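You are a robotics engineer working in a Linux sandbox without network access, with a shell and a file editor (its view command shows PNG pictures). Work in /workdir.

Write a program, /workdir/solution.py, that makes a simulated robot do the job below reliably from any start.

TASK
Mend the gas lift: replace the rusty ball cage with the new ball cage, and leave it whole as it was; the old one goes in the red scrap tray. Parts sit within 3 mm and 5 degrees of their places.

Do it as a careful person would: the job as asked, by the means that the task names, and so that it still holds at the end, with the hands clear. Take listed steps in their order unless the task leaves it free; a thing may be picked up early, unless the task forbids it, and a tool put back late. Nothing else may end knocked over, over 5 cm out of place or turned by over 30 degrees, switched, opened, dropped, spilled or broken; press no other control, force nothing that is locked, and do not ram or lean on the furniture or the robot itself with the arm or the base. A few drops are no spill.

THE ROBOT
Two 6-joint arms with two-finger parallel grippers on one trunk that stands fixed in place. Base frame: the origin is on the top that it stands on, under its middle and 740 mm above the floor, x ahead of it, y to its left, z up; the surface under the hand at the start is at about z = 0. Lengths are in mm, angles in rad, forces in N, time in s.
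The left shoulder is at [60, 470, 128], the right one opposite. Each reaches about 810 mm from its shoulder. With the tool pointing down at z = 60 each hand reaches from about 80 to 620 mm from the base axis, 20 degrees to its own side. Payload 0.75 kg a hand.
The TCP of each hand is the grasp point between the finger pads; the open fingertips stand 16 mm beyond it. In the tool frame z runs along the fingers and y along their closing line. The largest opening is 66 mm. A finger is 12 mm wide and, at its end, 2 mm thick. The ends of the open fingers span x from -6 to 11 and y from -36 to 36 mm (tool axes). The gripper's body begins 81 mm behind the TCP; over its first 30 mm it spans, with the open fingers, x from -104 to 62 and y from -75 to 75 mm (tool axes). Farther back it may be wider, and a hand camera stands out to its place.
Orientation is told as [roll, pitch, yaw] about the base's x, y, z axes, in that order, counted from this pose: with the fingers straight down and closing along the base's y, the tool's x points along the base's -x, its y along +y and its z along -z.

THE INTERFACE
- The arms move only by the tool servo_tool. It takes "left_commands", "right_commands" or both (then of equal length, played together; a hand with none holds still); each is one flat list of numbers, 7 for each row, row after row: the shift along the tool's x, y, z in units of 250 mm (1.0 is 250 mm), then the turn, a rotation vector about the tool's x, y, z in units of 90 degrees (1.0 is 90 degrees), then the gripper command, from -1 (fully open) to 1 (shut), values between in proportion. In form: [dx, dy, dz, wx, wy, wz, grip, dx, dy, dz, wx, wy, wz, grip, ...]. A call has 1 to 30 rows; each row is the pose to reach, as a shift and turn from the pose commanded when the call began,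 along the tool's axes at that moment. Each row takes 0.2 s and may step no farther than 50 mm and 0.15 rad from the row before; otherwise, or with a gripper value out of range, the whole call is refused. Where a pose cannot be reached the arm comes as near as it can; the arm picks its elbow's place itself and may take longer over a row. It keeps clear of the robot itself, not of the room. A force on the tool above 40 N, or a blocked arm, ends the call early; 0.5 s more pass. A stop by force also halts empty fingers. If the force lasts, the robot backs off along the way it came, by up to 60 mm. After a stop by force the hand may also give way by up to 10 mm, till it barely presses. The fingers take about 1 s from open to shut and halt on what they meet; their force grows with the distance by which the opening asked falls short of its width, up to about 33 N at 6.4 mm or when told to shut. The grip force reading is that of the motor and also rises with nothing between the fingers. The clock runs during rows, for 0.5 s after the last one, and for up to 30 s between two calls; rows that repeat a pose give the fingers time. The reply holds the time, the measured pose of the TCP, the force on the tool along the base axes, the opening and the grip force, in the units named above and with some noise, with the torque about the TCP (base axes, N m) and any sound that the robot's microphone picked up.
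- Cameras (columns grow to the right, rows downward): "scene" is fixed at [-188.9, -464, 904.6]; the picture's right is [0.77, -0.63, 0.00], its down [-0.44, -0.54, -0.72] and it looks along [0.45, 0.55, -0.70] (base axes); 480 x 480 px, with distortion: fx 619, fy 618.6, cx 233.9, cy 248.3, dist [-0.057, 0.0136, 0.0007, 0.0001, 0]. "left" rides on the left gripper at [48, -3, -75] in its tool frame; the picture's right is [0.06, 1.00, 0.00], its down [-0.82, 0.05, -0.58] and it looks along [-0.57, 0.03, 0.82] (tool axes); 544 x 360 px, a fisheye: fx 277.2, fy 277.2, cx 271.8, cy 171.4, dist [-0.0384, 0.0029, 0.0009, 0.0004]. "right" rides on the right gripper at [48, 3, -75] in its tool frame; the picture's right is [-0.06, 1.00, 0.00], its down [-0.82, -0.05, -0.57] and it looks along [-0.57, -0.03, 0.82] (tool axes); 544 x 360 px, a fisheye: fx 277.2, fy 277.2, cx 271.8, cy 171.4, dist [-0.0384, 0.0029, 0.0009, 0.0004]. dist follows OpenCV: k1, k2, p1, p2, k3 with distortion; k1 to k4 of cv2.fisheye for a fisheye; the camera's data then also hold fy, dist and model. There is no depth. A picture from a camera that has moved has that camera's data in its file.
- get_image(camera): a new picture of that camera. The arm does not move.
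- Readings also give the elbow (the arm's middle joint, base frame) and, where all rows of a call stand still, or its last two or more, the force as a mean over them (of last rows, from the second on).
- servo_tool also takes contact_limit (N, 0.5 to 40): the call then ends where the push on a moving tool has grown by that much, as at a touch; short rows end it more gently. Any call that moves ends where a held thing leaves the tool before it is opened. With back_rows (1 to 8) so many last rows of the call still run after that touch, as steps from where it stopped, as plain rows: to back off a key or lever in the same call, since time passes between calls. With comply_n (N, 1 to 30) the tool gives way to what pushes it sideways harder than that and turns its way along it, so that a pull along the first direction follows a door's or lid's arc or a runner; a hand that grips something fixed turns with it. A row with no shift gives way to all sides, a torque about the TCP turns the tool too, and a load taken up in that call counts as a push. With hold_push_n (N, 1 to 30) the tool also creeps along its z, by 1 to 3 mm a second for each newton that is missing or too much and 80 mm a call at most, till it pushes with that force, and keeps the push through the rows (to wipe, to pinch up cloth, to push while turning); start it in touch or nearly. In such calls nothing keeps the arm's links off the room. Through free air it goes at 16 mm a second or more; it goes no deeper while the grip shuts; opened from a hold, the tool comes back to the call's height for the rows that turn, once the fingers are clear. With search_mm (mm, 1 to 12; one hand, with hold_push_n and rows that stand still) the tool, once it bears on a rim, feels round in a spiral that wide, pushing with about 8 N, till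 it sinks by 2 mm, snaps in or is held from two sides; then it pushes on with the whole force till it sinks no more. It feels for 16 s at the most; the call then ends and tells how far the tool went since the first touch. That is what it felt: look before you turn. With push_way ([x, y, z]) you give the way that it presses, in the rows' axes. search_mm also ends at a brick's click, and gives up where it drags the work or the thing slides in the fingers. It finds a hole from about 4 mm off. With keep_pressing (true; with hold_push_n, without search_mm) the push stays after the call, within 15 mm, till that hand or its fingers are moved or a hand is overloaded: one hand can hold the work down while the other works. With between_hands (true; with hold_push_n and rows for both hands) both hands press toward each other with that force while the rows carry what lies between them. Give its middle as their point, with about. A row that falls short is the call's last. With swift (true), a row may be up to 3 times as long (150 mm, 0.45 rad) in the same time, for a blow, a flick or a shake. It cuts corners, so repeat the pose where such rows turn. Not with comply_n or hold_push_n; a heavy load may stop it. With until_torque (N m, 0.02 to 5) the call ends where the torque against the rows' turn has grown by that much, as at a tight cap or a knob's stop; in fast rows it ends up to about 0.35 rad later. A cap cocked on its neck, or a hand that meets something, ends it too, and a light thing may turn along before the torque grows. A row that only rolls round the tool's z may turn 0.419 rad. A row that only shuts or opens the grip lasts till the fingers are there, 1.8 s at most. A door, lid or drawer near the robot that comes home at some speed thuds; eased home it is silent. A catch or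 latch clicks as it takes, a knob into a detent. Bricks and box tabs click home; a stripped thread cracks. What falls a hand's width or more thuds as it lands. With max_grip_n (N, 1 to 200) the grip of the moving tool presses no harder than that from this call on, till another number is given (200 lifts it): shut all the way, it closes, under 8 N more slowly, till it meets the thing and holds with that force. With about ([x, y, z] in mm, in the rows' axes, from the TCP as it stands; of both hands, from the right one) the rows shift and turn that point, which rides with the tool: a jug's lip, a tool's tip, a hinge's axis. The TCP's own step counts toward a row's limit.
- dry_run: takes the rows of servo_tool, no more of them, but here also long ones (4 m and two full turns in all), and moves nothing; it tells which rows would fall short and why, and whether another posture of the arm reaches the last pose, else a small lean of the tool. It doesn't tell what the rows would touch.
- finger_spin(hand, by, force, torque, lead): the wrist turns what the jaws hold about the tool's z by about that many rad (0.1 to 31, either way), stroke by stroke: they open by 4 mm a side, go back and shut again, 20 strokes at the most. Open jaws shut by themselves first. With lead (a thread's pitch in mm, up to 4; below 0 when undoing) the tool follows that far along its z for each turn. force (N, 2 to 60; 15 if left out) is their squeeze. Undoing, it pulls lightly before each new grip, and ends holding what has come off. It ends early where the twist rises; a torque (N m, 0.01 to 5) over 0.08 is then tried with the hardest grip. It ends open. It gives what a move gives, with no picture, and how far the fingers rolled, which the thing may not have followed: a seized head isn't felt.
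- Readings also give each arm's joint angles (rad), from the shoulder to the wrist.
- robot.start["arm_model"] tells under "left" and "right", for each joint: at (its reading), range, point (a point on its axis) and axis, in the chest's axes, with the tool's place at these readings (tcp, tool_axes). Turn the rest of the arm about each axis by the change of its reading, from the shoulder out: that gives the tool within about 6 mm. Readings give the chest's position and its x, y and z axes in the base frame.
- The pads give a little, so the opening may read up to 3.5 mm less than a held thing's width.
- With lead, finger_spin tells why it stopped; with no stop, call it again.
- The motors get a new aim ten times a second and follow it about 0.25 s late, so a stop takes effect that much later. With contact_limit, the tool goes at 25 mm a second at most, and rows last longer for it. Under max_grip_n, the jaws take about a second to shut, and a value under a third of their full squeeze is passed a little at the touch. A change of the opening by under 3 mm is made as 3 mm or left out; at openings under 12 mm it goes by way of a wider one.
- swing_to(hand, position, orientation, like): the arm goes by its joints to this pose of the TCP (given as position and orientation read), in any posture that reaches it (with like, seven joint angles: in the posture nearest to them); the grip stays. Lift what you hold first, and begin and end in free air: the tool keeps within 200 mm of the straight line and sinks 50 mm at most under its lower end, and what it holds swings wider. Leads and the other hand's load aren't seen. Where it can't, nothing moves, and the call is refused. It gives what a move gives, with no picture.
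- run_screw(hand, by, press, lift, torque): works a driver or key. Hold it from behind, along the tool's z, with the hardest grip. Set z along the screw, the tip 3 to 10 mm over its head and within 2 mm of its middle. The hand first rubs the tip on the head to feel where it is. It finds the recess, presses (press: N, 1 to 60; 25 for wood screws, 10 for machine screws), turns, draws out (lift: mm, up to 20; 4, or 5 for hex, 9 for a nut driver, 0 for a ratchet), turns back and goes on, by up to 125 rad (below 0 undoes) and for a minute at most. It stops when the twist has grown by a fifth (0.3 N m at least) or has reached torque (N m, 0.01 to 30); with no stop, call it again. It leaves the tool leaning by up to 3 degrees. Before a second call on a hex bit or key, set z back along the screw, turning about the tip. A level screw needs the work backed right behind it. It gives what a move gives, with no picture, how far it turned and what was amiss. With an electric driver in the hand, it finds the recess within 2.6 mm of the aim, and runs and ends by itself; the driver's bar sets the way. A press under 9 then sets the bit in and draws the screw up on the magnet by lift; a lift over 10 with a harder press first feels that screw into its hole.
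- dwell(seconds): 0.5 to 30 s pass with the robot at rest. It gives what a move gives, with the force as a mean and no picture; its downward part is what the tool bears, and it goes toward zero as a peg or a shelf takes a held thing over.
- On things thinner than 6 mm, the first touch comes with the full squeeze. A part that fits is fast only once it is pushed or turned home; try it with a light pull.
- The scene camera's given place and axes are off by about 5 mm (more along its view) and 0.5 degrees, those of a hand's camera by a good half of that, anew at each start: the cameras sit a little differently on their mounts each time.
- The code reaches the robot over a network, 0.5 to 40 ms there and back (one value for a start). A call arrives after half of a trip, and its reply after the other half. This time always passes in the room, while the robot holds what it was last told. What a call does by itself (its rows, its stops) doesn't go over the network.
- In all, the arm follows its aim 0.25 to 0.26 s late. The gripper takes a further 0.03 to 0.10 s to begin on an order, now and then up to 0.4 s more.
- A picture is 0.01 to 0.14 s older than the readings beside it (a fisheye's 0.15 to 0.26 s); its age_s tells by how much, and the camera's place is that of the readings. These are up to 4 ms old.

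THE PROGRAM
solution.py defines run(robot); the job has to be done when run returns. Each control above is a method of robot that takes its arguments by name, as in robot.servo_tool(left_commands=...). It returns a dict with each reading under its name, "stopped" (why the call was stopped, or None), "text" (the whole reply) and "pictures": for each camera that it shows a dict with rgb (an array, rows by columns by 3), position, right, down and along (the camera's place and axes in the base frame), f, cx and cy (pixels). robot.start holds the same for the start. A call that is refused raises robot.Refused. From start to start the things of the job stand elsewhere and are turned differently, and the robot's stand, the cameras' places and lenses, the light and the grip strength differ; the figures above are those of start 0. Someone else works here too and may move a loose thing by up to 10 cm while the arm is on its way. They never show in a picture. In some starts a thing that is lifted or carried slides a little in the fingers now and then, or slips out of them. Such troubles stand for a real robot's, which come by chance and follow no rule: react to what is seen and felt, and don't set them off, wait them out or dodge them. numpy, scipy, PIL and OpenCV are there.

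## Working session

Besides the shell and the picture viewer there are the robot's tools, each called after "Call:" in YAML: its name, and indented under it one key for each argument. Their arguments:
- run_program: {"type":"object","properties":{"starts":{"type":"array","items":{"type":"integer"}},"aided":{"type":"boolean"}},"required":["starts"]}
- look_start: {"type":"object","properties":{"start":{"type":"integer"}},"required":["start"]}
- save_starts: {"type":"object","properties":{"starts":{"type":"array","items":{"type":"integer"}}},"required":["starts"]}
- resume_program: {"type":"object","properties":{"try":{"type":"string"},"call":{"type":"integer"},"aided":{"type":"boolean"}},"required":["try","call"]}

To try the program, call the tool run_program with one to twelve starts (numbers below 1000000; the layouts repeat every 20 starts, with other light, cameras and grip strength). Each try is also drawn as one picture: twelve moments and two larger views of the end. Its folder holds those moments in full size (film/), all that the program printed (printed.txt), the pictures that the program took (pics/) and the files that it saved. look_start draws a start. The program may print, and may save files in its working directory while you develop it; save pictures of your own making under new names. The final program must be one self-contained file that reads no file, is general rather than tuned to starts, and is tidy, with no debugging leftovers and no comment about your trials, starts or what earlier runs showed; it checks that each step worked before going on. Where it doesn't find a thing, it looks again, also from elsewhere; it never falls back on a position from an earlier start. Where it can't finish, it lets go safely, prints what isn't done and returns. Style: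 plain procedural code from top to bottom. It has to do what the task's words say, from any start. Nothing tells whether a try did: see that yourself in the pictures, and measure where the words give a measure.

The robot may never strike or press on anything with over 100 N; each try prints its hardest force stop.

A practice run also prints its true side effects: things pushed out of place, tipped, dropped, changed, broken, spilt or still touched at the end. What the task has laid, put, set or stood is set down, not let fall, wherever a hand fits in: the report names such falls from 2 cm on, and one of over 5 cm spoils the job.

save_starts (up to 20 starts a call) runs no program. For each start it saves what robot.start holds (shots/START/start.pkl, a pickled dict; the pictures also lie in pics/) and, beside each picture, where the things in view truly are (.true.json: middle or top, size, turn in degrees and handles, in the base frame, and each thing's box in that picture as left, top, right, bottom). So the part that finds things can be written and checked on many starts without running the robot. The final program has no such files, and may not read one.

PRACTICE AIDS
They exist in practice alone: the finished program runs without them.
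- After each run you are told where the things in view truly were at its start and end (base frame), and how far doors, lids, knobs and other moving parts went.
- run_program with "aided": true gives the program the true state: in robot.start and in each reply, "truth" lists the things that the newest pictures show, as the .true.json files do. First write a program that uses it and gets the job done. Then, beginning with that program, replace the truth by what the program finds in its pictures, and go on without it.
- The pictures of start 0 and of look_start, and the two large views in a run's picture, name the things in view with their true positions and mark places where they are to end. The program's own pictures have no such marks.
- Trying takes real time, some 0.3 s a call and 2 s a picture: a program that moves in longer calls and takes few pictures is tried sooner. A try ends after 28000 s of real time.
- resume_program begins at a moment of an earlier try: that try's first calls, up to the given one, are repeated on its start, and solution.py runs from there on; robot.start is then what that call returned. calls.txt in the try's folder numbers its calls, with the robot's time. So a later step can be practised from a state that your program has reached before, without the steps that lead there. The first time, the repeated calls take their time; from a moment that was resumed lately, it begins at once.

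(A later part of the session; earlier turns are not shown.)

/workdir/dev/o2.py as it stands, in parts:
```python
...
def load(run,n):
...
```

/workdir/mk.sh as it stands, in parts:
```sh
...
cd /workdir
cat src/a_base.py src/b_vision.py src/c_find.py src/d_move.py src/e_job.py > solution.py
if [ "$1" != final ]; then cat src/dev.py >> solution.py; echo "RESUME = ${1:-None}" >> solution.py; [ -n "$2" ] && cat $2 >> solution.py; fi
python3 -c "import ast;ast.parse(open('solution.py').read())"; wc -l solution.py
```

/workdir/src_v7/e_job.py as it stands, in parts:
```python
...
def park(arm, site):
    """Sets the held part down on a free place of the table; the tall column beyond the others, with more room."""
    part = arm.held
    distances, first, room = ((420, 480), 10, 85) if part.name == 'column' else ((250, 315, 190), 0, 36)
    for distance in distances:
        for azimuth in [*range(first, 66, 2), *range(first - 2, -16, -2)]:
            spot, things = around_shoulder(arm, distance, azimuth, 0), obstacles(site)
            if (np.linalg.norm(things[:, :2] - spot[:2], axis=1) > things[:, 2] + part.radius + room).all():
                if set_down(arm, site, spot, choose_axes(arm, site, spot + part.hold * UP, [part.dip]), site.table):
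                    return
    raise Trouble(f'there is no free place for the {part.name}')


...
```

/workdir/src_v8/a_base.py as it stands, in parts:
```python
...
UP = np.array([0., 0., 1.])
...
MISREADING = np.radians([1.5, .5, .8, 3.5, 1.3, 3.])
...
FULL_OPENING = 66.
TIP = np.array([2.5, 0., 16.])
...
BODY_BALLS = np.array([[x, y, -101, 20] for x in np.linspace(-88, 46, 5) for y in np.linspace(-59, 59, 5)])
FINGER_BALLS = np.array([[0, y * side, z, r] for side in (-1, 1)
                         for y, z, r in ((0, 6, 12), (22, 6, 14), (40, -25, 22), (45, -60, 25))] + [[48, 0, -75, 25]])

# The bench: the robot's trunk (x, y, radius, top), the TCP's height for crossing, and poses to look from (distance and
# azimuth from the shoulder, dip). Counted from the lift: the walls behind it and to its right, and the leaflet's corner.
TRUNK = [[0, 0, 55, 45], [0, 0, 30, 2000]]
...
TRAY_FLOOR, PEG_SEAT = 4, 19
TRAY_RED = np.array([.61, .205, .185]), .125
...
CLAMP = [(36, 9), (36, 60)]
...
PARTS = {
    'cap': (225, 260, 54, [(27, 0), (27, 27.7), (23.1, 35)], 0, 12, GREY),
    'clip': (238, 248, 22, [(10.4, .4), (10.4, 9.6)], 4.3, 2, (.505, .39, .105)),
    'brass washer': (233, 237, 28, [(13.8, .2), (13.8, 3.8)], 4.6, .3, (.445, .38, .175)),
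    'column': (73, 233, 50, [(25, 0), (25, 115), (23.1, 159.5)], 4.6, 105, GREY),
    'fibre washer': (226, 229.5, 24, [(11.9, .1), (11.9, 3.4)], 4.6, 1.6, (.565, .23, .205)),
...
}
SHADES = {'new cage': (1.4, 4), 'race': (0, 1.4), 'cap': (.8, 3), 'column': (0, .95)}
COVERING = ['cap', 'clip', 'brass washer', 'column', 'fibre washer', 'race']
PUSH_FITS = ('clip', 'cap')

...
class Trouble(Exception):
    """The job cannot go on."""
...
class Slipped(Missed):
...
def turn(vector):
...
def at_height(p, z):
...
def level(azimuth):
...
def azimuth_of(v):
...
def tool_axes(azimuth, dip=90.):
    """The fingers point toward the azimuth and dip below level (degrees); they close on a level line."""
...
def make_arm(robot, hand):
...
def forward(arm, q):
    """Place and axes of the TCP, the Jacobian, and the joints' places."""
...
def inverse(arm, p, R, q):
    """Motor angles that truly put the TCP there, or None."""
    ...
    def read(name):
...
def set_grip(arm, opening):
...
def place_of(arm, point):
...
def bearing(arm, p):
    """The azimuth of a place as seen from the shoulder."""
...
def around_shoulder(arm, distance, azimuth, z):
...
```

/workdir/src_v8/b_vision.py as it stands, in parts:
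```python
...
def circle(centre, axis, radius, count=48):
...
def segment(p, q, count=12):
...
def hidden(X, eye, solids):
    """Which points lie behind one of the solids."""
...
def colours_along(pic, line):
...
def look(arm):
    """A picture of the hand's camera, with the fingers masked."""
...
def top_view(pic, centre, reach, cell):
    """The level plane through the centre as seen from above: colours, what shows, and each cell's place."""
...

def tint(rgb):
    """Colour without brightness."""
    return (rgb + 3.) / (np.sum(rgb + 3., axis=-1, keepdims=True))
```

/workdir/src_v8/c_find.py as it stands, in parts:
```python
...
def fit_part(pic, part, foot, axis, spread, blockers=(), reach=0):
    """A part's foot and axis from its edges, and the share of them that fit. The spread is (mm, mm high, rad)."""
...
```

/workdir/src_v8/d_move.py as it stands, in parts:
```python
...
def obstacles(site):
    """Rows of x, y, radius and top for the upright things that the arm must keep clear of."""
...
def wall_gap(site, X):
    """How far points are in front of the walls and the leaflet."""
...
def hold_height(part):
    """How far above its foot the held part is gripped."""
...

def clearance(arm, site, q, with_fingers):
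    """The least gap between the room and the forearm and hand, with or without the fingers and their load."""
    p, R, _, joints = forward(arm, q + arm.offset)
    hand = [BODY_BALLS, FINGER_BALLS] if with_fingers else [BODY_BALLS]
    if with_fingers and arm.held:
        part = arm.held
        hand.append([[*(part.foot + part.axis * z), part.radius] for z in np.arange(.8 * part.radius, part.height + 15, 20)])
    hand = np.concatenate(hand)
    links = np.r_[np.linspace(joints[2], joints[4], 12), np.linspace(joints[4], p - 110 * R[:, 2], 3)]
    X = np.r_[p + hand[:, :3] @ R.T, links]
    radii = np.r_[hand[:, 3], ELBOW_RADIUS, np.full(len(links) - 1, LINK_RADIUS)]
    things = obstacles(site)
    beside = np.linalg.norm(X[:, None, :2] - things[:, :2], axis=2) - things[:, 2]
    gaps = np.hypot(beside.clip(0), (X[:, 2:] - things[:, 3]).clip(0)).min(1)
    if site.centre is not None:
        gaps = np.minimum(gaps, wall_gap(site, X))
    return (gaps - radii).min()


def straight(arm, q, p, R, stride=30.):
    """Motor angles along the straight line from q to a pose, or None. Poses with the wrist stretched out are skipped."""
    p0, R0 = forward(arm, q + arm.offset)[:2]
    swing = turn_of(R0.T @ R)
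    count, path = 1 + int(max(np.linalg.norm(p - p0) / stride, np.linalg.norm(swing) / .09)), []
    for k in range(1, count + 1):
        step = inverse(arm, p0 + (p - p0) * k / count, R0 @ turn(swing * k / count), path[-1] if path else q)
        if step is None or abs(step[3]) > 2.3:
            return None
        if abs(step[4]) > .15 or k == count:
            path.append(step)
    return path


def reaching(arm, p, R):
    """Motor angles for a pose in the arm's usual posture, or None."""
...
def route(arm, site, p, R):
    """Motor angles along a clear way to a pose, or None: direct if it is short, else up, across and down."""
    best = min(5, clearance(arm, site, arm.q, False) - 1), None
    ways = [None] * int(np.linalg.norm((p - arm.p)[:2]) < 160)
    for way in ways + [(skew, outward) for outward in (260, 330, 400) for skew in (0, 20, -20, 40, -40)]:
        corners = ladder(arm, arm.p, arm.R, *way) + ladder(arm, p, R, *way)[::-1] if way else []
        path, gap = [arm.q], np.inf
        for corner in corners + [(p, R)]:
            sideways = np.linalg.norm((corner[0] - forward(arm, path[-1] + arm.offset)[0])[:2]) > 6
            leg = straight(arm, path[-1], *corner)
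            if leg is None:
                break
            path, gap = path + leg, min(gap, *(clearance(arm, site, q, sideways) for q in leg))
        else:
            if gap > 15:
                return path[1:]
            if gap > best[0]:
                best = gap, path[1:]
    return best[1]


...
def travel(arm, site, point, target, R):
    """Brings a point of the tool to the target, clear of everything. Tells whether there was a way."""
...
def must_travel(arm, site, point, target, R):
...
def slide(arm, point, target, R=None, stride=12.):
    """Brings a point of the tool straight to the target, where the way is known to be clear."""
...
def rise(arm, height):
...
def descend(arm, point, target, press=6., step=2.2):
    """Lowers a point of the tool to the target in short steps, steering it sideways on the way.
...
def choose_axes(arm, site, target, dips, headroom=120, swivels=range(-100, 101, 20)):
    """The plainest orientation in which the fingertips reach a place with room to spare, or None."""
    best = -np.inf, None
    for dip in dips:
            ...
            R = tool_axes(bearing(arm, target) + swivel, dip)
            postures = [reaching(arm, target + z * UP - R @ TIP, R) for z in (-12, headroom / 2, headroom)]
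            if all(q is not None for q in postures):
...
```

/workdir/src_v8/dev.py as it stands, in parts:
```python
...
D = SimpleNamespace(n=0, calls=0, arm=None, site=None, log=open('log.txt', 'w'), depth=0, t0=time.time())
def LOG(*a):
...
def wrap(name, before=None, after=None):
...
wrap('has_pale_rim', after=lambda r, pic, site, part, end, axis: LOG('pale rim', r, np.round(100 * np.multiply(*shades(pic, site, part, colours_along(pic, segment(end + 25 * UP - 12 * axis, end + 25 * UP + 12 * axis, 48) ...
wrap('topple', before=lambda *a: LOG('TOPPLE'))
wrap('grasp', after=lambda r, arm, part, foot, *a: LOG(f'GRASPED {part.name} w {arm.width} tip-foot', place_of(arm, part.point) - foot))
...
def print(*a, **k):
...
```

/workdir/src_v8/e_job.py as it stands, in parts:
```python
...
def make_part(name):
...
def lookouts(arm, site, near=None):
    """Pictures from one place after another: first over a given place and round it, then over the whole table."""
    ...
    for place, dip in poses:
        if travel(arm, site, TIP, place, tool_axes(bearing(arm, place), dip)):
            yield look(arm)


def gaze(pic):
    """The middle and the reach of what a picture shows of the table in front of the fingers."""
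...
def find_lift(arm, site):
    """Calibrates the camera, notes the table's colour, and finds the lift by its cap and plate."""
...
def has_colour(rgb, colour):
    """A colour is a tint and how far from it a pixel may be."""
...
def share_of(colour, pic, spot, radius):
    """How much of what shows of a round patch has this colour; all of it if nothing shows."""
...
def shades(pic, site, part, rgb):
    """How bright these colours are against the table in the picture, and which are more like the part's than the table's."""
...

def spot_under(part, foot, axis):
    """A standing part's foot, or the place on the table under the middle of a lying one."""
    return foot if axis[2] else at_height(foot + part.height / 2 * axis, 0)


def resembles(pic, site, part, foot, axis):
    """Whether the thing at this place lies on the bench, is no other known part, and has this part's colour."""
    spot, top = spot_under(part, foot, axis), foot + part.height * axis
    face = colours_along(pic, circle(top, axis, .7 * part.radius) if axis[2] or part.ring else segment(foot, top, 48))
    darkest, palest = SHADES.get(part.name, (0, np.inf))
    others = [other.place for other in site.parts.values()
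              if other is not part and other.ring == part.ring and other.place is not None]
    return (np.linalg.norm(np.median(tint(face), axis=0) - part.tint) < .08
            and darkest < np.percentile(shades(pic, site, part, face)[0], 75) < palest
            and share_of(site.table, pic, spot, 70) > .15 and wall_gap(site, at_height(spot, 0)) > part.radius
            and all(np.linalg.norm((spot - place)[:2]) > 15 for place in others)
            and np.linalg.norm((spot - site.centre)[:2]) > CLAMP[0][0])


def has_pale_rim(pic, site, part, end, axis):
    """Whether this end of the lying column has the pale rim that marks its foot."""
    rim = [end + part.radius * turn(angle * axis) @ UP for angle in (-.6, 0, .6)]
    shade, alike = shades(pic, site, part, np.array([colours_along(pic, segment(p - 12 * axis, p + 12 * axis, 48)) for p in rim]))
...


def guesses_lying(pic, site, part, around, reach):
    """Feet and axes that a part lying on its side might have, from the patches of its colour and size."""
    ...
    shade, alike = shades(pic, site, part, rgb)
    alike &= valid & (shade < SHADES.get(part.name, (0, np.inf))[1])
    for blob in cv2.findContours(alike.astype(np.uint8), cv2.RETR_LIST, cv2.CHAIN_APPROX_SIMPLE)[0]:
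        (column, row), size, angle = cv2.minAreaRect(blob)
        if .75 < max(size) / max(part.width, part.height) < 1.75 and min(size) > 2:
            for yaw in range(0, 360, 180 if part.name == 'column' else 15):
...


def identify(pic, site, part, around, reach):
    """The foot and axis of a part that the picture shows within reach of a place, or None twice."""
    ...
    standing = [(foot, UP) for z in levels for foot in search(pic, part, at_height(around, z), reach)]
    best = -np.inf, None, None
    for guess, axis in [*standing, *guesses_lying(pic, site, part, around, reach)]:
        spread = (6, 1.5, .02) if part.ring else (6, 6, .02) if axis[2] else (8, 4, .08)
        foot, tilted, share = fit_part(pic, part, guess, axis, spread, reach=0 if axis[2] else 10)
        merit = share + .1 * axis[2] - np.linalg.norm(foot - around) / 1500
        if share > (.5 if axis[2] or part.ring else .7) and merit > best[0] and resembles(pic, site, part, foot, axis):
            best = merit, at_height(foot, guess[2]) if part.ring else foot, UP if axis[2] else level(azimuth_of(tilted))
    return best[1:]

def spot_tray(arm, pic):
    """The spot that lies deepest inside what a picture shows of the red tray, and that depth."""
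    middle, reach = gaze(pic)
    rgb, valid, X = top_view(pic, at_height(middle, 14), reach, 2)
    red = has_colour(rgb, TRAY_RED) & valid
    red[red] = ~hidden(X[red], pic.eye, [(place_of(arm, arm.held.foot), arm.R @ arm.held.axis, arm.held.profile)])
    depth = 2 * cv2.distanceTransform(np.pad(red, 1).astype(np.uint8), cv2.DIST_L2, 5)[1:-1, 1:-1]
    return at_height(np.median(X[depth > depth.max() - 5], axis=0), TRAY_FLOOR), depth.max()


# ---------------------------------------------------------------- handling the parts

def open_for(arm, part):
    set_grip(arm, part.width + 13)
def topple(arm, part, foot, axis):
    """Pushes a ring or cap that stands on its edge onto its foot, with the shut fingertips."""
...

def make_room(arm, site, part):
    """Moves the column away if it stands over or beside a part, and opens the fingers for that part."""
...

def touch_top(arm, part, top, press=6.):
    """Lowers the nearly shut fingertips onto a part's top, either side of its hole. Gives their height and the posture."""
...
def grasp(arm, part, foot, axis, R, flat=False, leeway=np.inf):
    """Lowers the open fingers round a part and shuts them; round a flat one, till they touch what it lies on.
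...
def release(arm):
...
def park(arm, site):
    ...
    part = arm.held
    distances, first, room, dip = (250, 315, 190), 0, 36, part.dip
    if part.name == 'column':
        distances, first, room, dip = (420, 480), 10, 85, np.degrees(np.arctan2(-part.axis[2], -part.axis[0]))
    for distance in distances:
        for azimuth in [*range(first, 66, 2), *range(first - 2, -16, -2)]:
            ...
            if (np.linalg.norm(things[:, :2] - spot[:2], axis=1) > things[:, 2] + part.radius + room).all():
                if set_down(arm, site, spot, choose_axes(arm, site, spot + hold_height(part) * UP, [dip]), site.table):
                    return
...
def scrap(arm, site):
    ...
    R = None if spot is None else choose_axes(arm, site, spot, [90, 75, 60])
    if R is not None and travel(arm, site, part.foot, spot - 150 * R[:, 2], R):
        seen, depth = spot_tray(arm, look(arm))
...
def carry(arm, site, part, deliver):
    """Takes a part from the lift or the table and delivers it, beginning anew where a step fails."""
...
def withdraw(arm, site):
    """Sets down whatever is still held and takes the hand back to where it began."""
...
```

```bash
cd /workdir && python3 - <<'E'
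s=open('src/d_move.py').read()
s=s.replace('''def clearance(arm, site, q, with_fingers):
    """The least gap between the room and the forearm and hand, with or without the fingers and their load."""
    p, R, _, joints = forward(arm, q + arm.offset)
    hand = [BODY_BALLS, FINGER_BALLS] if with_fingers else [BODY_BALLS]
''','''def clearance(arm, site, q, with_fingers, spare=np.full(3, np.inf)):
    """The least gap between the room and the forearm and hand, with or without the fingers and their load.

    What stands at the spare place does not count."""
    p, R, _, joints = forward(arm, q + arm.offset)
    fingers = [[0, side * max(y - (FULL_OPENING - arm.width) / 2, 0), z, r] for side in (-1, 1) for y, z, r in FINGER_BALLS]
    hand = [BODY_BALLS, fingers, CAMERA_BALLS] if with_fingers else [BODY_BALLS]
''')
s=s.replace('''    things = obstacles(site)
    beside =''','''    things = obstacles(site)
    things = things[np.linalg.norm(things[:, :2] - spare[:2], axis=1) > 1]
    beside =''')
old=s[s.index("            postures = [reaching(arm, target"):s.index("    return best[1]",s.index("            postures = [reaching(arm, target"))]
s=s.replace(old,'''            postures = [reaching(arm, target + z * UP - R @ TIP, R) for z in (0, -12, headroom / 2, headroom)]
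            if all(q is not None for q in postures):
                gap = min(clearance(arm, site, q, False) for q in postures)
                overlap = max(-clearance(arm, site, postures[0], True, target), 0)
                merit = min(gap, 30) - 4 * overlap - abs(swivel) / 8 - 2 * abs(dip - dips[0])
                if gap > 8 and overlap < 12 and merit > best[0]:
                    best = merit, R
''')
s=s.replace('''        if step is None or abs(step[3]) > 2.3:
            return None
        if abs(step[4]) > .15 or k == count:
            path.append(step)
''','''        if step is not None and abs(step[4]) < .15 and k < count:
            continue
        if step is None or abs(step[3]) > 2.3:
            return None
        path.append(step)
''')
open('src/d_move.py','w').write(s)

s=open('src/a_base.py').read()
old=s[s.index('FINGER_BALLS = '):s.index("\n# The bench:")]
s=s.replace(old,'''FINGER_BALLS = [(0, 6, 12), (22, 6, 14), (40, -25, 22), (45, -60, 25)]
CAMERA_BALLS = [[48, 0, -75, 25]]
''')
s=s.replace("'cap': (.8, 3), 'column': (0, .95)}","'cap': (.85, 3), 'upturned cap': (0, .85), 'column': (0, .95)}")
s=s.replace("PUSH_FITS = ","IN_THE_WAY = {'column': 100, 'cap': 62}\nPUSH_FITS = ")
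open('src/a_base.py','w').write(s)

s=open('src/e_job.py').read()
s=s.replace('''        if travel(arm, site, TIP, place, tool_axes(bearing(arm, place), dip)):
            yield look(arm)
''','''        R = tool_axes(bearing(arm, place), dip)
        q = reaching(arm, place - R @ TIP, R)
        if q is not None and clearance(arm, site, q, True) > 10 and travel(arm, site, TIP, place, R):
            yield look(arm)
''')
old=s[s.index('def spot_under('):s.index('def has_pale_rim(')]
s=s.replace(old,'''def spot_under(part, foot, axis):
    """The middle of a standing part's lower end, or the place on the table under the middle of a lying one."""
    middle = foot + part.height / 2 * axis
    return middle - part.height / 2 * UP if axis[2] else at_height(middle, 0)


def resembles(pic, site, part, foot, axis):
    """Whether the thing at this place lies on the bench, is no other known part, and has this part's colour."""
    spot, top = spot_under(part, foot, axis), foot + part.height * axis
    face = circle(foot if axis[2] < 0 else top, axis, .7 * part.radius)
    face = colours_along(pic, face if axis[2] or part.ring else segment(foot, top, 48))
    darkest, palest = SHADES.get('upturned cap' if axis[2] < 0 else part.name, (0, np.inf))
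    others = [other.place for other in site.parts.values()
              if other is not part and other.ring == part.ring and other.place is not None]
    return (np.linalg.norm(np.median(tint(face), axis=0) - part.tint) < .08
            and darkest < np.percentile(shades(pic, site, part, face)[0], 75) < palest
            and share_of(site.table, pic, spot, 70) > .15 and wall_gap(site, at_height(spot, 0)) > part.radius
            and all(np.linalg.norm((spot - place)[:2]) > 15 for place in others)
            and np.linalg.norm((spot - site.centre)[:2]) > CLAMP[0][0])


''')
s=s.replace('''    for blob in cv2.findContours(alike.astype(np.uint8), cv2.RETR_LIST, cv2.CHAIN_APPROX_SIMPLE)[0]:
''','''    brush = cv2.getStructuringElement(cv2.MORPH_ELLIPSE, [int(.7 * min(part.width, part.height)) | 1] * 2)
    for blob in patches(cv2.morphologyEx(alike.astype(np.uint8), cv2.MORPH_OPEN, brush)):
''')
s=s.replace('''    best = -np.inf, None, None
    for guess, axis in [*standing, *guesses_lying(pic, site, part, around, reach)]:''','''    upturned = [(foot + part.height * UP, -UP) for foot, _ in standing if part.name == 'cap']
    best = -np.inf, None, None
    for guess, axis in [*standing, *upturned, *guesses_lying(pic, site, part, around, reach)]:''')
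s=s.replace("merit = share + .1 * axis[2] -","merit = share + .1 * abs(axis[2]) -")
s=s.replace("foot, UP if axis[2] else level(azimuth_of(tilted))","foot, axis if axis[2] else level(azimuth_of(tilted))")
old=s[s.index('def spot_tray('):s.index('# ---------------------------------------------------------------- handling')]
s=s.replace(old,'''def spot_tray(arm, pic):
    """The spot that lies deepest inside what a picture shows of the red tray, and that depth."""
    middle, reach = gaze(pic)
    rgb, valid, X = top_view(pic, at_height(middle, 14), reach, 2)
    red = (has_colour(rgb, TRAY_RED) & valid).astype(np.uint8)
    red[red > 0] = ~hidden(X[red > 0], pic.eye, [(place_of(arm, arm.held.foot), arm.R @ arm.held.axis, arm.held.profile)])
    for blob in patches(red):
        cv2.fillConvexPoly(red, cv2.convexHull(blob), 1)
    depth = 2 * cv2.distanceTransform(np.pad(red, 1), cv2.DIST_L2, 5)[1:-1, 1:-1]
    return at_height(np.median(X[depth > depth.max() - 5], axis=0), TRAY_FLOOR), depth.max()


''')
s=s.replace("spot - 150 * R[:, 2], R):","spot + R @ [35, 0, -170], R):")
old=s[s.index('def make_room('):s.index('def touch_top(')]
s=s.replace(old,'''def turn_over(arm, site, part, R):
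    """Takes the upturned cap to a free place and rolls it upright there, a quarter turn at a time. Gives that place."""
    grasp(arm, part, part.place, UP, R)
    middle, spot = part.foot + part.height / 2 * part.axis, around_shoulder(arm, 340, 15, 0)
    rise(arm, 35)
    must_travel(arm, site, middle, spot + 40 * UP, tool_axes(15))
    for quarter in range(3):
        if quarter:
            slide(arm, middle, place_of(arm, middle), tool_axes(15, 130))
            set_grip(arm, 0)
            arm.held = part
            slide(arm, middle, spot + 50 * UP)
            slide(arm, middle, spot + 45 * UP, tool_axes(15, 40))
        descend(arm, middle, spot)
        release(arm)
    rise(arm, 50)
    return spot


def make_room(arm, site, part):
    """Moves taller parts away that stand over or close beside a part, and opens the fingers for that part."""
    for name, distance in IN_THE_WAY.items():
        other = site.parts[name]
        if other.height > part.height and part.place is not None and other.place is not None:
            if np.linalg.norm(part.place - other.place) < distance:
                carry(arm, site, other, park)
    open_for(arm, part)


def find_part(arm, site, part):
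    """Finds a loose part, rights it unless it is the column, and leaves the fingers above it.

    Gives its foot and axis, and the tool's axes."""
    expected = part.place
    make_room(arm, site, part)
    for pic in lookouts(arm, site, None if expected is None else expected + part.height * UP):
        foot, axis = identify(pic, site, part, *gaze(pic))
        for _ in range(6):
            if foot is None:
                break
            seen = part.place = spot_under(part, foot, axis)
            make_room(arm, site, part)
            dips = (part.dip if axis[2] else 90) + np.array([0, 15, -15, -30])
            R = choose_axes(arm, site, seen + part.hold * UP, dips, 70)
            if R is None or not travel(arm, site, part.point, seen + (part.height + 30) * UP, R):
                break
            foot, axis = identify(look(arm), site, part, seen, 45)
            if foot is not None and np.linalg.norm(spot_under(part, foot, axis) - seen) < 10:
                part.place = spot_under(part, foot, axis)
                if axis[2] > 0 or part.name == 'column':
                    return foot, axis, R
                if axis[2]:
                    foot, axis = turn_over(arm, site, part, R), UP
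                else:
                    topple(arm, part, foot, axis)
        part.place = expected
    raise Trouble(f'the {part.name} was not found within reach')


''')
old=s[s.index("    distances, first, room, dip = (250"):s.index("    for distance in distances:")]
s=s.replace(old,'''    distances, first, room = ((420, 480), 10, 85) if part.name == 'column' else ((250, 315, 190), 0, 36)
    dip = np.degrees(np.arctan2(-part.axis[2], -part.axis[0]))
''')
s=s.replace("spot + hold_height(part) * UP, [dip]), site.table)","spot + hold_height(part) * UP, [dip]), site.table)")
open('src/e_job.py','w').write(s)
s=open('src/b_vision.py').read()
s=s.replace('''def tint(rgb):''','''def patches(mask):
    return cv2.findContours(mask, cv2.RETR_LIST, cv2.CHAIN_APPROX_SIMPLE)[0]


def tint(rgb):''')
open('src/b_vision.py','w').write(s)
s=open('src/dev.py').read()
s=s.replace("wrap('topple'","wrap('turn_over', before=lambda *a: LOG('TOPPLE over'))\nwrap('topple'")
open('src/dev.py','w').write(s)
E
cat > /tmp/t24.py <<'E'
exec(open('/workdir/dev/o2.py').read())
import time
for run,ns,name in (('041_start3',(15,16,24,25,26),'column'),('041_start11',(23,24,25),'column'),('041_start0',range(5,13),'cap'),('041_start4',range(5,12),'cap'),('041_start7',range(5,9),'cap'),('035_start119',range(19,26),'fibre washer')):
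  for n in ns:
    arm,site,pic,truth=load(run,n); part=site.parts[name]
    f,a=identify(pic,site,part,*gaze(pic))
    extra=''
    if f is not None and name=='cap': extra=(round(fit_part(pic,part,f,a,(6,6,.02))[2],2),np.percentile(shades(pic,site,part,colours_along(pic,circle(f if a[2]<0 else f+35*a,a,.7*27)))[0],[50,75]))
    print(run,n,None if f is None else (spot_under(part,f,a).round(),a),extra)
for s,ns in ((10,(19,20,21,23,24,25)),):
  for n in ns:
    arm,site,pic,truth=load(f'041_start{s}',n); print(n,spot_tray(arm,pic))
arm,site,pic,truth=load('041_start4',5)
m=TIP-[0,0,5.5]; rng=np.random.default_rng(0); bad=0; big=0
for k in range(200):
    arm.offset=MISREADING*rng.normal(size=6)
    R=tool_axes(15,130); q=reaching(arm,around_shoulder(arm,340,15,50)-R@m,R)+rng.normal(size=6)*.005
    R=tool_axes(15,40); leg=straight(arm,q,around_shoulder(arm,340,15,45)-R@m,R,12)
    if leg is None: bad+=1; continue
    big=max(big,np.abs(np.array(leg)[:,3]).max())
    R=tool_axes(15,130); leg=straight(arm,leg[-1]+rng.normal(size=6)*.005,around_shoulder(arm,340,15,27)-R@m,R,12)
    if leg is None: bad+=1; continue
    big=max(big,np.abs(np.array(leg)[:,3]).max())
print(bad,big)
E
python3 /tmp/t24.py | sed 's/np.float64//g; s/array//g'
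```

```text
041_start3 15 None 
041_start3 16 None 
041_start3 24 (([ 332., -401.,    0.]), ([1.  , 0.08, 0.  ])) 
041_start3 25 (([ 331., -400.,    0.]), ([-1.  , -0.05,  0.  ])) 
041_start3 26 (([ 331., -399.,    0.]), ([-1.  , -0.05,  0.  ])) 
041_start11 23 None 
041_start11 24 None 
041_start11 25 None 
041_start0 5 (([ 319., -300.,    1.]), ([-0., -0., -1.])) ((0.93), ([0.79, 0.84]))
041_start0 6 (([ 320., -300.,    1.]), ([-0., -0., -1.])) ((0.97), ([0.61, 0.82]))
041_start0 7 (([ 319., -299.,    2.]), ([-0., -0., -1.])) ((0.94), ([0.43, 0.73]))
041_start0 8 None 
041_start0 9 None 
041_start0 10 (([425., 302.,  -3.]), ([0., 0., 1.])) ((0.53), ([1.26, 1.26]))
041_start0 11 (([419., 292.,  -6.]), ([0., 0., 1.])) ((0.52), ([1.47, 1.48]))
041_start0 12 (([ 318., -300.,    1.]), ([-0., -0., -1.])) ((0.97), ([0.73, 0.82]))
041_start4 5 (([ 262., -494.,   -2.]), ([-0., -0., -1.])) ((1.0), ([0.81, 0.84]))
041_start4 6 (([ 260., -491.,   -2.]), ([-0., -0., -1.])) ((0.89), ([0.33, 0.72]))
041_start4 7 (([ 263., -494.,   -1.]), ([-0., -0., -1.])) ((0.98), ([0.71, 0.83]))
041_start4 8 (([ 261., -491.,   -2.]), ([-0., -0., -1.])) ((0.92), ([0.44, 0.73]))
041_start4 9 (([ 266., -490.,   -4.]), ([-0., -0., -1.])) ((0.94), ([0.75, 0.82]))
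041_start4 10 (([ 261., -492.,   -2.]), ([-0., -0., -1.])) ((0.92), ([0.43, 0.79]))
041_start4 11 None 
041_start7 5 (([ 323., -482.,   -1.]), ([-0., -0., -1.])) ((0.93), ([0.77, 0.82]))
041_start7 6 (([ 327., -480.,   -7.]), ([-0., -0., -1.])) ((0.55), ([0.67, 0.85]))
041_start7 7 (([ 324., -481.,    0.]), ([-0., -0., -1.])) ((0.97), ([0.77, 0.82]))
041_start7 8 (([ 323., -482.,    0.]), ([-0., -0., -1.])) ((0.97), ([0.79, 0.84]))
035_start119 19 (([ 473., -393.,    0.]), ([0.97, 0.24, 0.  ])) 
035_start119 20 (([ 474., -394.,    0.]), ([0.97, 0.23, 0.  ])) 
035_start119 21 (([ 473., -392.,    0.]), ([1.  , 0.01, 0.  ])) 
035_start119 22 (([ 473., -390.,    0.]), ([0.97, 0.24, 0.  ])) 
035_start119 23 (([ 473., -395.,    0.]), ([0.98, 0.17, 0.  ])) 
035_start119 24 (([ 472., -391.,    0.]), ([1.  , 0.01, 0.  ])) 
035_start119 25 (([ 473., -395.,    0.]), ([0.98, 0.18, 0.  ])) 
19 (([298.63, -14.63,   4.  ]), np.float32(28.775196))
20 (([306.29,  12.12,   4.  ]), np.float32(46.73799))
21 (([310.04,  -4.84,   4.  ]), np.float32(47.94419))
23 (([297.15, -12.35,   4.  ]), np.float32(27.999996))
24 (([307.42,   9.54,   4.  ]), np.float32(46.73799))
25 (([311.72,   8.11,   4.  ]), np.float32(49.15039))
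158 0.18638472470219689
```

```bash
cd /workdir && python3 - <<'E'
s=open('src/d_move.py').read()
old=s[s.index("        step = inverse(arm, p0 + (p - p0)"):s.index("    return path\n")]
s=s.replace(old,'''        step = inverse(arm, p0 + (p - p0) * k / count, R0 @ turn(swing * k / count), q)
        if k < count and (abs(q[4]) < .45 if step is None else abs(step[4]) < .15):
            continue
        if step is None or abs(step[3]) > 2.3:
            return None
        q = step
        path.append(q)
''')
open('src/d_move.py','w').write(s)
s=open('src/a_base.py').read()
s=s.replace("'cap': (.85, 3), 'upturned cap': (0, .85)","'cap': (.9, 3), 'upturned cap': (0, 1)")
open('src/a_base.py','w').write(s)
s=open('src/e_job.py').read()
old=s[s.index("    alike &= valid & (shade"):s.index("        (column, row), size, angle")]
s=s.replace(old,'''    alike = (alike & valid & (shade < SHADES.get(part.name, (0, np.inf))[1])).astype(np.uint8)
    for operation, size in ((cv2.MORPH_CLOSE, .25), (cv2.MORPH_OPEN, .7)):
        brush = cv2.getStructuringElement(cv2.MORPH_ELLIPSE, [int(size * min(part.width, part.height)) | 1] * 2)
        alike = cv2.morphologyEx(alike, operation, brush)
    for blob in patches(alike):
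''')
open('src/e_job.py','w').write(s)
E
python3 /tmp/t24.py | sed 's/np.float64//g; s/array//g' | grep -v -E "041_start(0|4|7) |^[0-9][0-9] "; python3 /tmp/t14.py | sed 's/\[(array.*)\] (/ (/' | tr '\n' ';'
```

```text
041_start3 15 None 
041_start3 16 None 
041_start3 24 (([ 332., -402.,    0.]), ([1.  , 0.08, 0.  ])) 
041_start3 25 (([ 331., -400.,    0.]), ([-1.  , -0.05,  0.  ])) 
041_start3 26 (([ 331., -399.,    0.]), ([-1.  , -0.05,  0.  ])) 
041_start11 23 None 
041_start11 24 None 
041_start11 25 (([ 188., -344.,    0.]), ([-0.02,  1.  ,  0.  ])) 
035_start119 19 (([ 473., -393.,    0.]), ([0.97, 0.24, 0.  ])) 
035_start119 20 (([ 474., -394.,    0.]), ([0.97, 0.23, 0.  ])) 
035_start119 21 (([ 473., -392.,    0.]), ([1.  , 0.01, 0.  ])) 
035_start119 22 (([ 473., -390.,    0.]), ([0.97, 0.24, 0.  ])) 
035_start119 23 (([ 473., -395.,    0.]), ([0.98, 0.17, 0.  ])) 
035_start119 24 (([ 472., -391.,    0.]), ([1.  , 0.01, 0.  ])) 
035_start119 25 (([ 473., -395.,    0.]), ([0.98, 0.18, 0.  ])) 
0 0.18720736601227225
13  (None, None) 1.3;14  (None, None) 1.8;15  (None, None) 1.5;16  (None, None) 1.6;17  (None, None) 1.4;18 [] (None, None) 1.2;19  (None, None) 1.5;20 [] (None, None) 1.3;21  (array([ 281.82, -330.52,   12.83]), array([ 0.94, -0.34,  0.  ])) 1.5;22  (array([-139.7 , -202.51,    9.75]), array([0., 0., 1.])) 1.6;23  (None, None) 1.5;
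```

```bash
cd /workdir && sed -i 's/if .75 < max(size) \/ max(part.width/if .65 < max(size) \/ max(part.width/' src/e_job.py && cat dev/drop.py > dev/drop2.py && cat >> dev/drop2.py <<'E'
def fresh(robot):
    arm = make_arm(robot, 'right')
    parts = {name: make_part(name) for name in PARTS}
    site = SimpleNamespace(parts=parts, stack=[parts[name] for name in ['rusty cage'] + COVERING[::-1]], centre=None, offset=arm.offset, touch=None)
    D.deliver = ''
    steps = [('cap', park), ('cap', put_on), ('cap', park), ('clip', park), ('brass washer', park), ('column', park), ('fibre washer', park), ('fibre washer', put_on), ('column', put_on)]
    try:
        find_lift(arm, site)
        for name, deliver in steps:
            D.plan = {(name, deliver.__name__)} if name != 'fibre washer' else set()
            carry(arm, site, parts[name], deliver)
        print('Done')
    except (Trouble, Missed, robot.Refused) as trouble:
        print(f'Stopped: {trouble}.')
    withdraw(arm, site)
E
./mk.sh None dev/drop2.py
```

```text
1398 solution.py
```

Call:
run_program:
  starts: [0,4,7,12,13,14,15,16]
  aided: true

```text
start 0: the program ran to its end; ended at 294 s after 216 calls; force stops 0; side effects: none; picture: runs/042_start0/film.png
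truly, at the start (base frame, mm): new ball cage middle [167.0, 12.0, 22.0], turned -90.0 degrees; outer column middle [287.0, -157.0, 153.0], turned -90.0 degrees; column end cap middle [287.0, -157.0, 243.0], turned -90.0 degrees; red scrap tray top [313.0, -16.0, 4.0], turned -108.0 degrees; arm pad middle [342.0, 378.0, 37.0], turned -90.0 degrees; pad plate middle [420.0, 378.0, 21.0], turned -90.0 degrees; armrest leaflet middle [566.0, 533.0, 133.0], turned -90.0 degrees; armrest column middle [367.0, 764.0, 105.0], turned -90.0 degrees; height trigger middle [227.0, 738.0, 31.0], turned -90.0 degrees; post collar middle [292.0, 778.0, 24.0], turned -90.0 degrees
truly, at the end (base frame, mm): new ball cage middle [167.0, 12.0, 22.0], turned -90.0 degrees; outer column middle [287.0, -157.0, 153.0], turned -89.0 degrees; brass washer middle [287.0, -157.0, 235.0], turned -88.0 degrees; retaining clip middle [287.0, -157.0, 243.0], turned -90.0 degrees; column end cap middle [323.0, -412.0, 27.0], turned 42.0 degrees; red scrap tray top [313.0, -16.0, 4.0], turned -108.0 degrees; arm pad middle [342.0, 378.0, 37.0], turned -90.0 degrees; pad plate middle [420.0, 378.0, 21.0], turned -90.0 degrees; armrest leaflet middle [566.0, 533.0, 133.0], turned -90.0 degrees; armrest column middle [367.0, 764.0, 105.0], turned -90.0 degrees; height trigger middle [227.0, 738.0, 31.0], turned -90.0 degrees; post collar middle [292.0, 778.0, 24.0], turned -90.0 degrees
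cap: it slipped out of the fingers; trying again
cap: it slipped out of the fingers; trying again
cap: it slipped out of the fingers; trying again
Stopped: the cap was not found within reach.

start 4: the program ran to its end; ended at 93 s after 57 calls; force stops 0; side effects: none; picture: runs/042_start4/film.png
truly, at the start (base frame, mm): new ball cage middle [167.0, 83.0, 22.0], turned -90.0 degrees; outer column middle [287.0, -87.0, 153.0], turned -90.0 degrees; column end cap middle [287.0, -86.0, 243.0], turned -90.0 degrees; red scrap tray top [296.0, 99.0, 4.0], turned -121.0 degrees; arm pad middle [342.0, 449.0, 37.0], turned -90.0 degrees; pad plate middle [420.0, 449.0, 21.0], turned -90.0 degrees; armrest leaflet middle [566.0, 604.0, 133.0], turned -90.0 degrees; armrest column middle [367.0, 835.0, 105.0], turned -90.0 degrees
truly, at the end (base frame, mm): new ball cage middle [167.0, 83.0, 22.0], turned -90.0 degrees; outer column middle [287.0, -87.0, 153.0], turned -90.0 degrees; brass washer middle [287.0, -87.0, 235.0], turned -90.0 degrees; retaining clip middle [287.0, -86.0, 243.0], turned -90.0 degrees; column end cap middle [337.0, -588.0, 18.0], turned -155.0 degrees; red scrap tray top [296.0, 99.0, 4.0], turned -121.0 degrees; arm pad middle [342.0, 449.0, 37.0], turned -90.0 degrees; pad plate middle [420.0, 449.0, 21.0], turned -90.0 degrees; armrest leaflet middle [566.0, 604.0, 133.0], turned -90.0 degrees; armrest column middle [367.0, 835.0, 105.0], turned -90.0 degrees
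cap: it slipped out of the fingers; trying again
Stopped: the cap was not found within reach.

start 7: the program ran to its end; ended at 100 s after 61 calls; force stops 0; side effects: none; picture: runs/042_start7/film.png
truly, at the start (base frame, mm): new ball cage middle [238.0, 12.0, 22.0], turned -90.0 degrees; outer column middle [358.0, -157.0, 153.0], turned -90.0 degrees; column end cap middle [358.0, -157.0, 243.0], turned -90.0 degrees; red scrap tray top [345.0, 67.0, 4.0], turned -102.0 degrees; arm pad middle [413.0, 378.0, 37.0], turned -90.0 degrees; pad plate middle [491.0, 378.0, 21.0], turned -90.0 degrees; height trigger middle [298.0, 738.0, 31.0], turned -90.0 degrees; armrest column middle [438.0, 764.0, 105.0], turned -90.0 degrees; armrest leaflet middle [637.0, 533.0, 133.0], turned -90.0 degrees; post collar middle [363.0, 778.0, 24.0], turned -90.0 degrees
truly, at the end (base frame, mm): new ball cage middle [238.0, 12.0, 22.0], turned -90.0 degrees; outer column middle [358.0, -157.0, 153.0], turned -90.0 degrees; brass washer middle [358.0, -157.0, 235.0], turned -90.0 degrees; retaining clip middle [358.0, -157.0, 243.0], turned -90.0 degrees; column end cap middle [302.0, -633.0, 18.0], turned 114.0 degrees; red scrap tray top [345.0, 67.0, 4.0], turned -102.0 degrees; arm pad middle [413.0, 378.0, 37.0], turned -90.0 degrees; pad plate middle [491.0, 378.0, 21.0], turned -90.0 degrees; height trigger middle [298.0, 738.0, 31.0], turned -90.0 degrees; armrest column middle [438.0, 764.0, 105.0], turned -90.0 degrees; armrest leaflet middle [637.0, 533.0, 133.0], turned -90.0 degrees; post collar middle [363.0, 778.0, 24.0], turned -90.0 degrees
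cap: it slipped out of the fingers; trying again
Stopped: the cap was not found within reach.

start 12: the program ran to its end; ended at 151 s after 104 calls; force stops 0; side effects: none; picture: runs/042_start12/film.png
truly, at the start (base frame, mm): new ball cage middle [167.0, 12.0, 22.0], turned -90.0 degrees; outer column middle [287.0, -157.0, 153.0], turned -90.0 degrees; column end cap middle [287.0, -157.0, 243.0], turned -90.0 degrees; red scrap tray top [303.0, 34.0, 4.0], turned -83.0 degrees; arm pad middle [342.0, 378.0, 37.0], turned -90.0 degrees; pad plate middle [420.0, 378.0, 21.0], turned -90.0 degrees; armrest leaflet middle [566.0, 533.0, 133.0], turned -90.0 degrees; armrest column middle [367.0, 764.0, 105.0], turned -90.0 degrees; height trigger middle [227.0, 738.0, 31.0], turned -90.0 degrees; post collar middle [292.0, 778.0, 24.0], turned -90.0 degrees
truly, at the end (base frame, mm): new ball cage middle [167.0, 12.0, 22.0], turned -90.0 degrees; outer column middle [287.0, -157.0, 153.0], turned -89.0 degrees; brass washer middle [287.0, -157.0, 235.0], turned -89.0 degrees; retaining clip middle [287.0, -157.0, 243.0], turned -90.0 degrees; column end cap middle [41.0, 286.0, 27.0], turned 101.0 degrees; red scrap tray top [303.0, 34.0, 4.0], turned -83.0 degrees; arm pad middle [342.0, 378.0, 37.0], turned -90.0 degrees; pad plate middle [420.0, 378.0, 21.0], turned -90.0 degrees; armrest leaflet middle [566.0, 533.0, 133.0], turned -90.0 degrees; armrest column middle [367.0, 764.0, 105.0], turned -90.0 degrees; height trigger middle [227.0, 738.0, 31.0], turned -90.0 degrees; post collar middle [292.0, 778.0, 24.0], turned -90.0 degrees
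cap: it slipped out of the fingers; trying again
cap: it slipped out of the fingers; trying again
Stopped: the cap was not found within reach.

start 13: the program ran to its end; ended at 152 s after 102 calls; force stops 0; side effects: none; picture: runs/042_start13/film.png
truly, at the start (base frame, mm): new ball cage middle [167.0, 12.0, 22.0], turned -90.0 degrees; outer column middle [287.0, -157.0, 153.0], turned -90.0 degrees; column end cap middle [287.0, -157.0, 243.0], turned -90.0 degrees; red scrap tray top [302.0, 75.0, 4.0], turned -108.0 degrees; arm pad middle [342.0, 378.0, 37.0], turned -90.0 degrees; pad plate middle [420.0, 378.0, 21.0], turned -90.0 degrees; armrest leaflet middle [566.0, 533.0, 133.0], turned -90.0 degrees; armrest column middle [367.0, 764.0, 105.0], turned -90.0 degrees; height trigger middle [227.0, 738.0, 31.0], turned -90.0 degrees; post collar middle [292.0, 778.0, 24.0], turned -90.0 degrees
truly, at the end (base frame, mm): new ball cage middle [167.0, 12.0, 22.0], turned -90.0 degrees; outer column middle [287.0, -158.0, 153.0], turned -89.0 degrees; brass washer middle [287.0, -157.0, 235.0], turned -89.0 degrees; retaining clip middle [287.0, -157.0, 243.0], turned -90.0 degrees; column end cap middle [433.0, -621.0, 18.0], turned -94.0 degrees; red scrap tray top [302.0, 75.0, 4.0], turned -108.0 degrees; arm pad middle [342.0, 378.0, 37.0], turned -90.0 degrees; pad plate middle [420.0, 378.0, 21.0], turned -90.0 degrees; armrest leaflet middle [566.0, 533.0, 133.0], turned -90.0 degrees; armrest column middle [367.0, 764.0, 105.0], turned -90.0 degrees; height trigger middle [227.0, 738.0, 31.0], turned -90.0 degrees; post collar middle [292.0, 778.0, 24.0], turned -90.0 degrees
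cap: it slipped out of the fingers; trying again
cap: it slipped out of the fingers; trying again
Stopped: the cap was not found within reach.

start 14: the program ran to its end; ended at 245 s after 151 calls; force stops 0; side effects: none; picture: runs/042_start14/film.png
truly, at the start (base frame, mm): new ball cage middle [167.0, 12.0, 22.0], turned -90.0 degrees; outer column middle [287.0, -157.0, 153.0], turned -90.0 degrees; column end cap middle [287.0, -157.0, 243.0], turned -90.0 degrees; red scrap tray top [316.0, 64.0, 4.0], turned -93.0 degrees; arm pad middle [342.0, 378.0, 37.0], turned -90.0 degrees; pad plate middle [420.0, 378.0, 21.0], turned -90.0 degrees; armrest leaflet middle [566.0, 533.0, 133.0], turned -90.0 degrees; armrest column middle [367.0, 764.0, 105.0], turned -90.0 degrees; height trigger middle [227.0, 738.0, 31.0], turned -90.0 degrees; post collar middle [292.0, 778.0, 24.0], turned -90.0 degrees
truly, at the end (base frame, mm): new ball cage middle [167.0, 12.0, 22.0], turned -90.0 degrees; outer column middle [287.0, -158.0, 153.0], turned -90.0 degrees; brass washer middle [287.0, -158.0, 235.0], turned -90.0 degrees; retaining clip middle [287.0, -157.0, 243.0], turned -90.0 degrees; column end cap middle [299.0, -405.0, 26.0], turned 103.0 degrees; red scrap tray top [316.0, 64.0, 4.0], turned -93.0 degrees; arm pad middle [342.0, 378.0, 37.0], turned -90.0 degrees; pad plate middle [420.0, 378.0, 21.0], turned -90.0 degrees; armrest leaflet middle [566.0, 533.0, 133.0], turned -90.0 degrees; armrest column middle [367.0, 764.0, 105.0], turned -90.0 degrees; height trigger middle [227.0, 738.0, 31.0], turned -90.0 degrees; post collar middle [292.0, 778.0, 24.0], turned -90.0 degrees
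cap: it slipped out of the fingers; trying again
cap: it slipped out of the fingers; trying again
Stopped: the cap was not found within reach.

start 15: the program ran to its end; ended at 97 s after 60 calls; force stops 0; side effects: none; picture: runs/042_start15/film.png
truly, at the start (base frame, mm): new ball cage middle [167.0, 83.0, 22.0], turned -90.0 degrees; outer column middle [287.0, -87.0, 153.0], turned -90.0 degrees; column end cap middle [287.0, -86.0, 243.0], turned -90.0 degrees; red scrap tray top [310.0, 119.0, 4.0], turned -66.0 degrees; arm pad middle [342.0, 449.0, 37.0], turned -90.0 degrees; pad plate middle [420.0, 449.0, 21.0], turned -90.0 degrees; armrest leaflet middle [566.0, 604.0, 133.0], turned -90.0 degrees; armrest column middle [367.0, 835.0, 105.0], turned -90.0 degrees
truly, at the end (base frame, mm): new ball cage middle [167.0, 83.0, 22.0], turned -90.0 degrees; outer column middle [287.0, -87.0, 153.0], turned -90.0 degrees; brass washer middle [287.0, -87.0, 235.0], turned -90.0 degrees; retaining clip middle [287.0, -86.0, 243.0], turned -90.0 degrees; column end cap middle [336.0, -573.0, 18.0], turned -149.0 degrees; red scrap tray top [310.0, 119.0, 4.0], turned -66.0 degrees; arm pad middle [342.0, 449.0, 37.0], turned -90.0 degrees; pad plate middle [420.0, 449.0, 21.0], turned -90.0 degrees; armrest leaflet middle [566.0, 604.0, 133.0], turned -90.0 degrees; armrest column middle [367.0, 835.0, 105.0], turned -90.0 degrees
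cap: it slipped out of the fingers; trying again
Stopped: the cap was not found within reach.

start 16: the program ran to its end; ended at 212 s after 133 calls; force stops 0; side effects: none; picture: runs/042_start16/film.png
truly, at the start (base frame, mm): new ball cage middle [238.0, 12.0, 22.0], turned -90.0 degrees; outer column middle [358.0, -157.0, 153.0], turned -90.0 degrees; column end cap middle [358.0, -157.0, 243.0], turned -90.0 degrees; red scrap tray top [394.0, -3.0, 4.0], turned -94.0 degrees; arm pad middle [413.0, 378.0, 37.0], turned -90.0 degrees; pad plate middle [491.0, 378.0, 21.0], turned -90.0 degrees; height trigger middle [298.0, 738.0, 31.0], turned -90.0 degrees; armrest column middle [438.0, 764.0, 105.0], turned -90.0 degrees; armrest leaflet middle [637.0, 533.0, 133.0], turned -90.0 degrees; post collar middle [363.0, 778.0, 24.0], turned -90.0 degrees
truly, at the end (base frame, mm): new ball cage middle [238.0, 12.0, 22.0], turned -90.0 degrees; outer column middle [358.0, -158.0, 153.0], turned -90.0 degrees; brass washer middle [358.0, -158.0, 235.0], turned -90.0 degrees; retaining clip middle [358.0, -157.0, 243.0], turned -90.0 degrees; column end cap middle [353.0, -388.0, 26.0], turned 146.0 degrees; red scrap tray top [394.0, -3.0, 4.0], turned -94.0 degrees; arm pad middle [413.0, 378.0, 37.0], turned -90.0 degrees; pad plate middle [491.0, 378.0, 21.0], turned -90.0 degrees; height trigger middle [298.0, 738.0, 31.0], turned -90.0 degrees; armrest column middle [438.0, 764.0, 105.0], turned -90.0 degrees; armrest leaflet middle [637.0, 533.0, 133.0], turned -90.0 degrees; post collar middle [363.0, 778.0, 24.0], turned -90.0 degrees
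cap: it slipped out of the fingers; trying again
cap: it slipped out of the fingers; trying again
Stopped: the cap was not found within reach.
```

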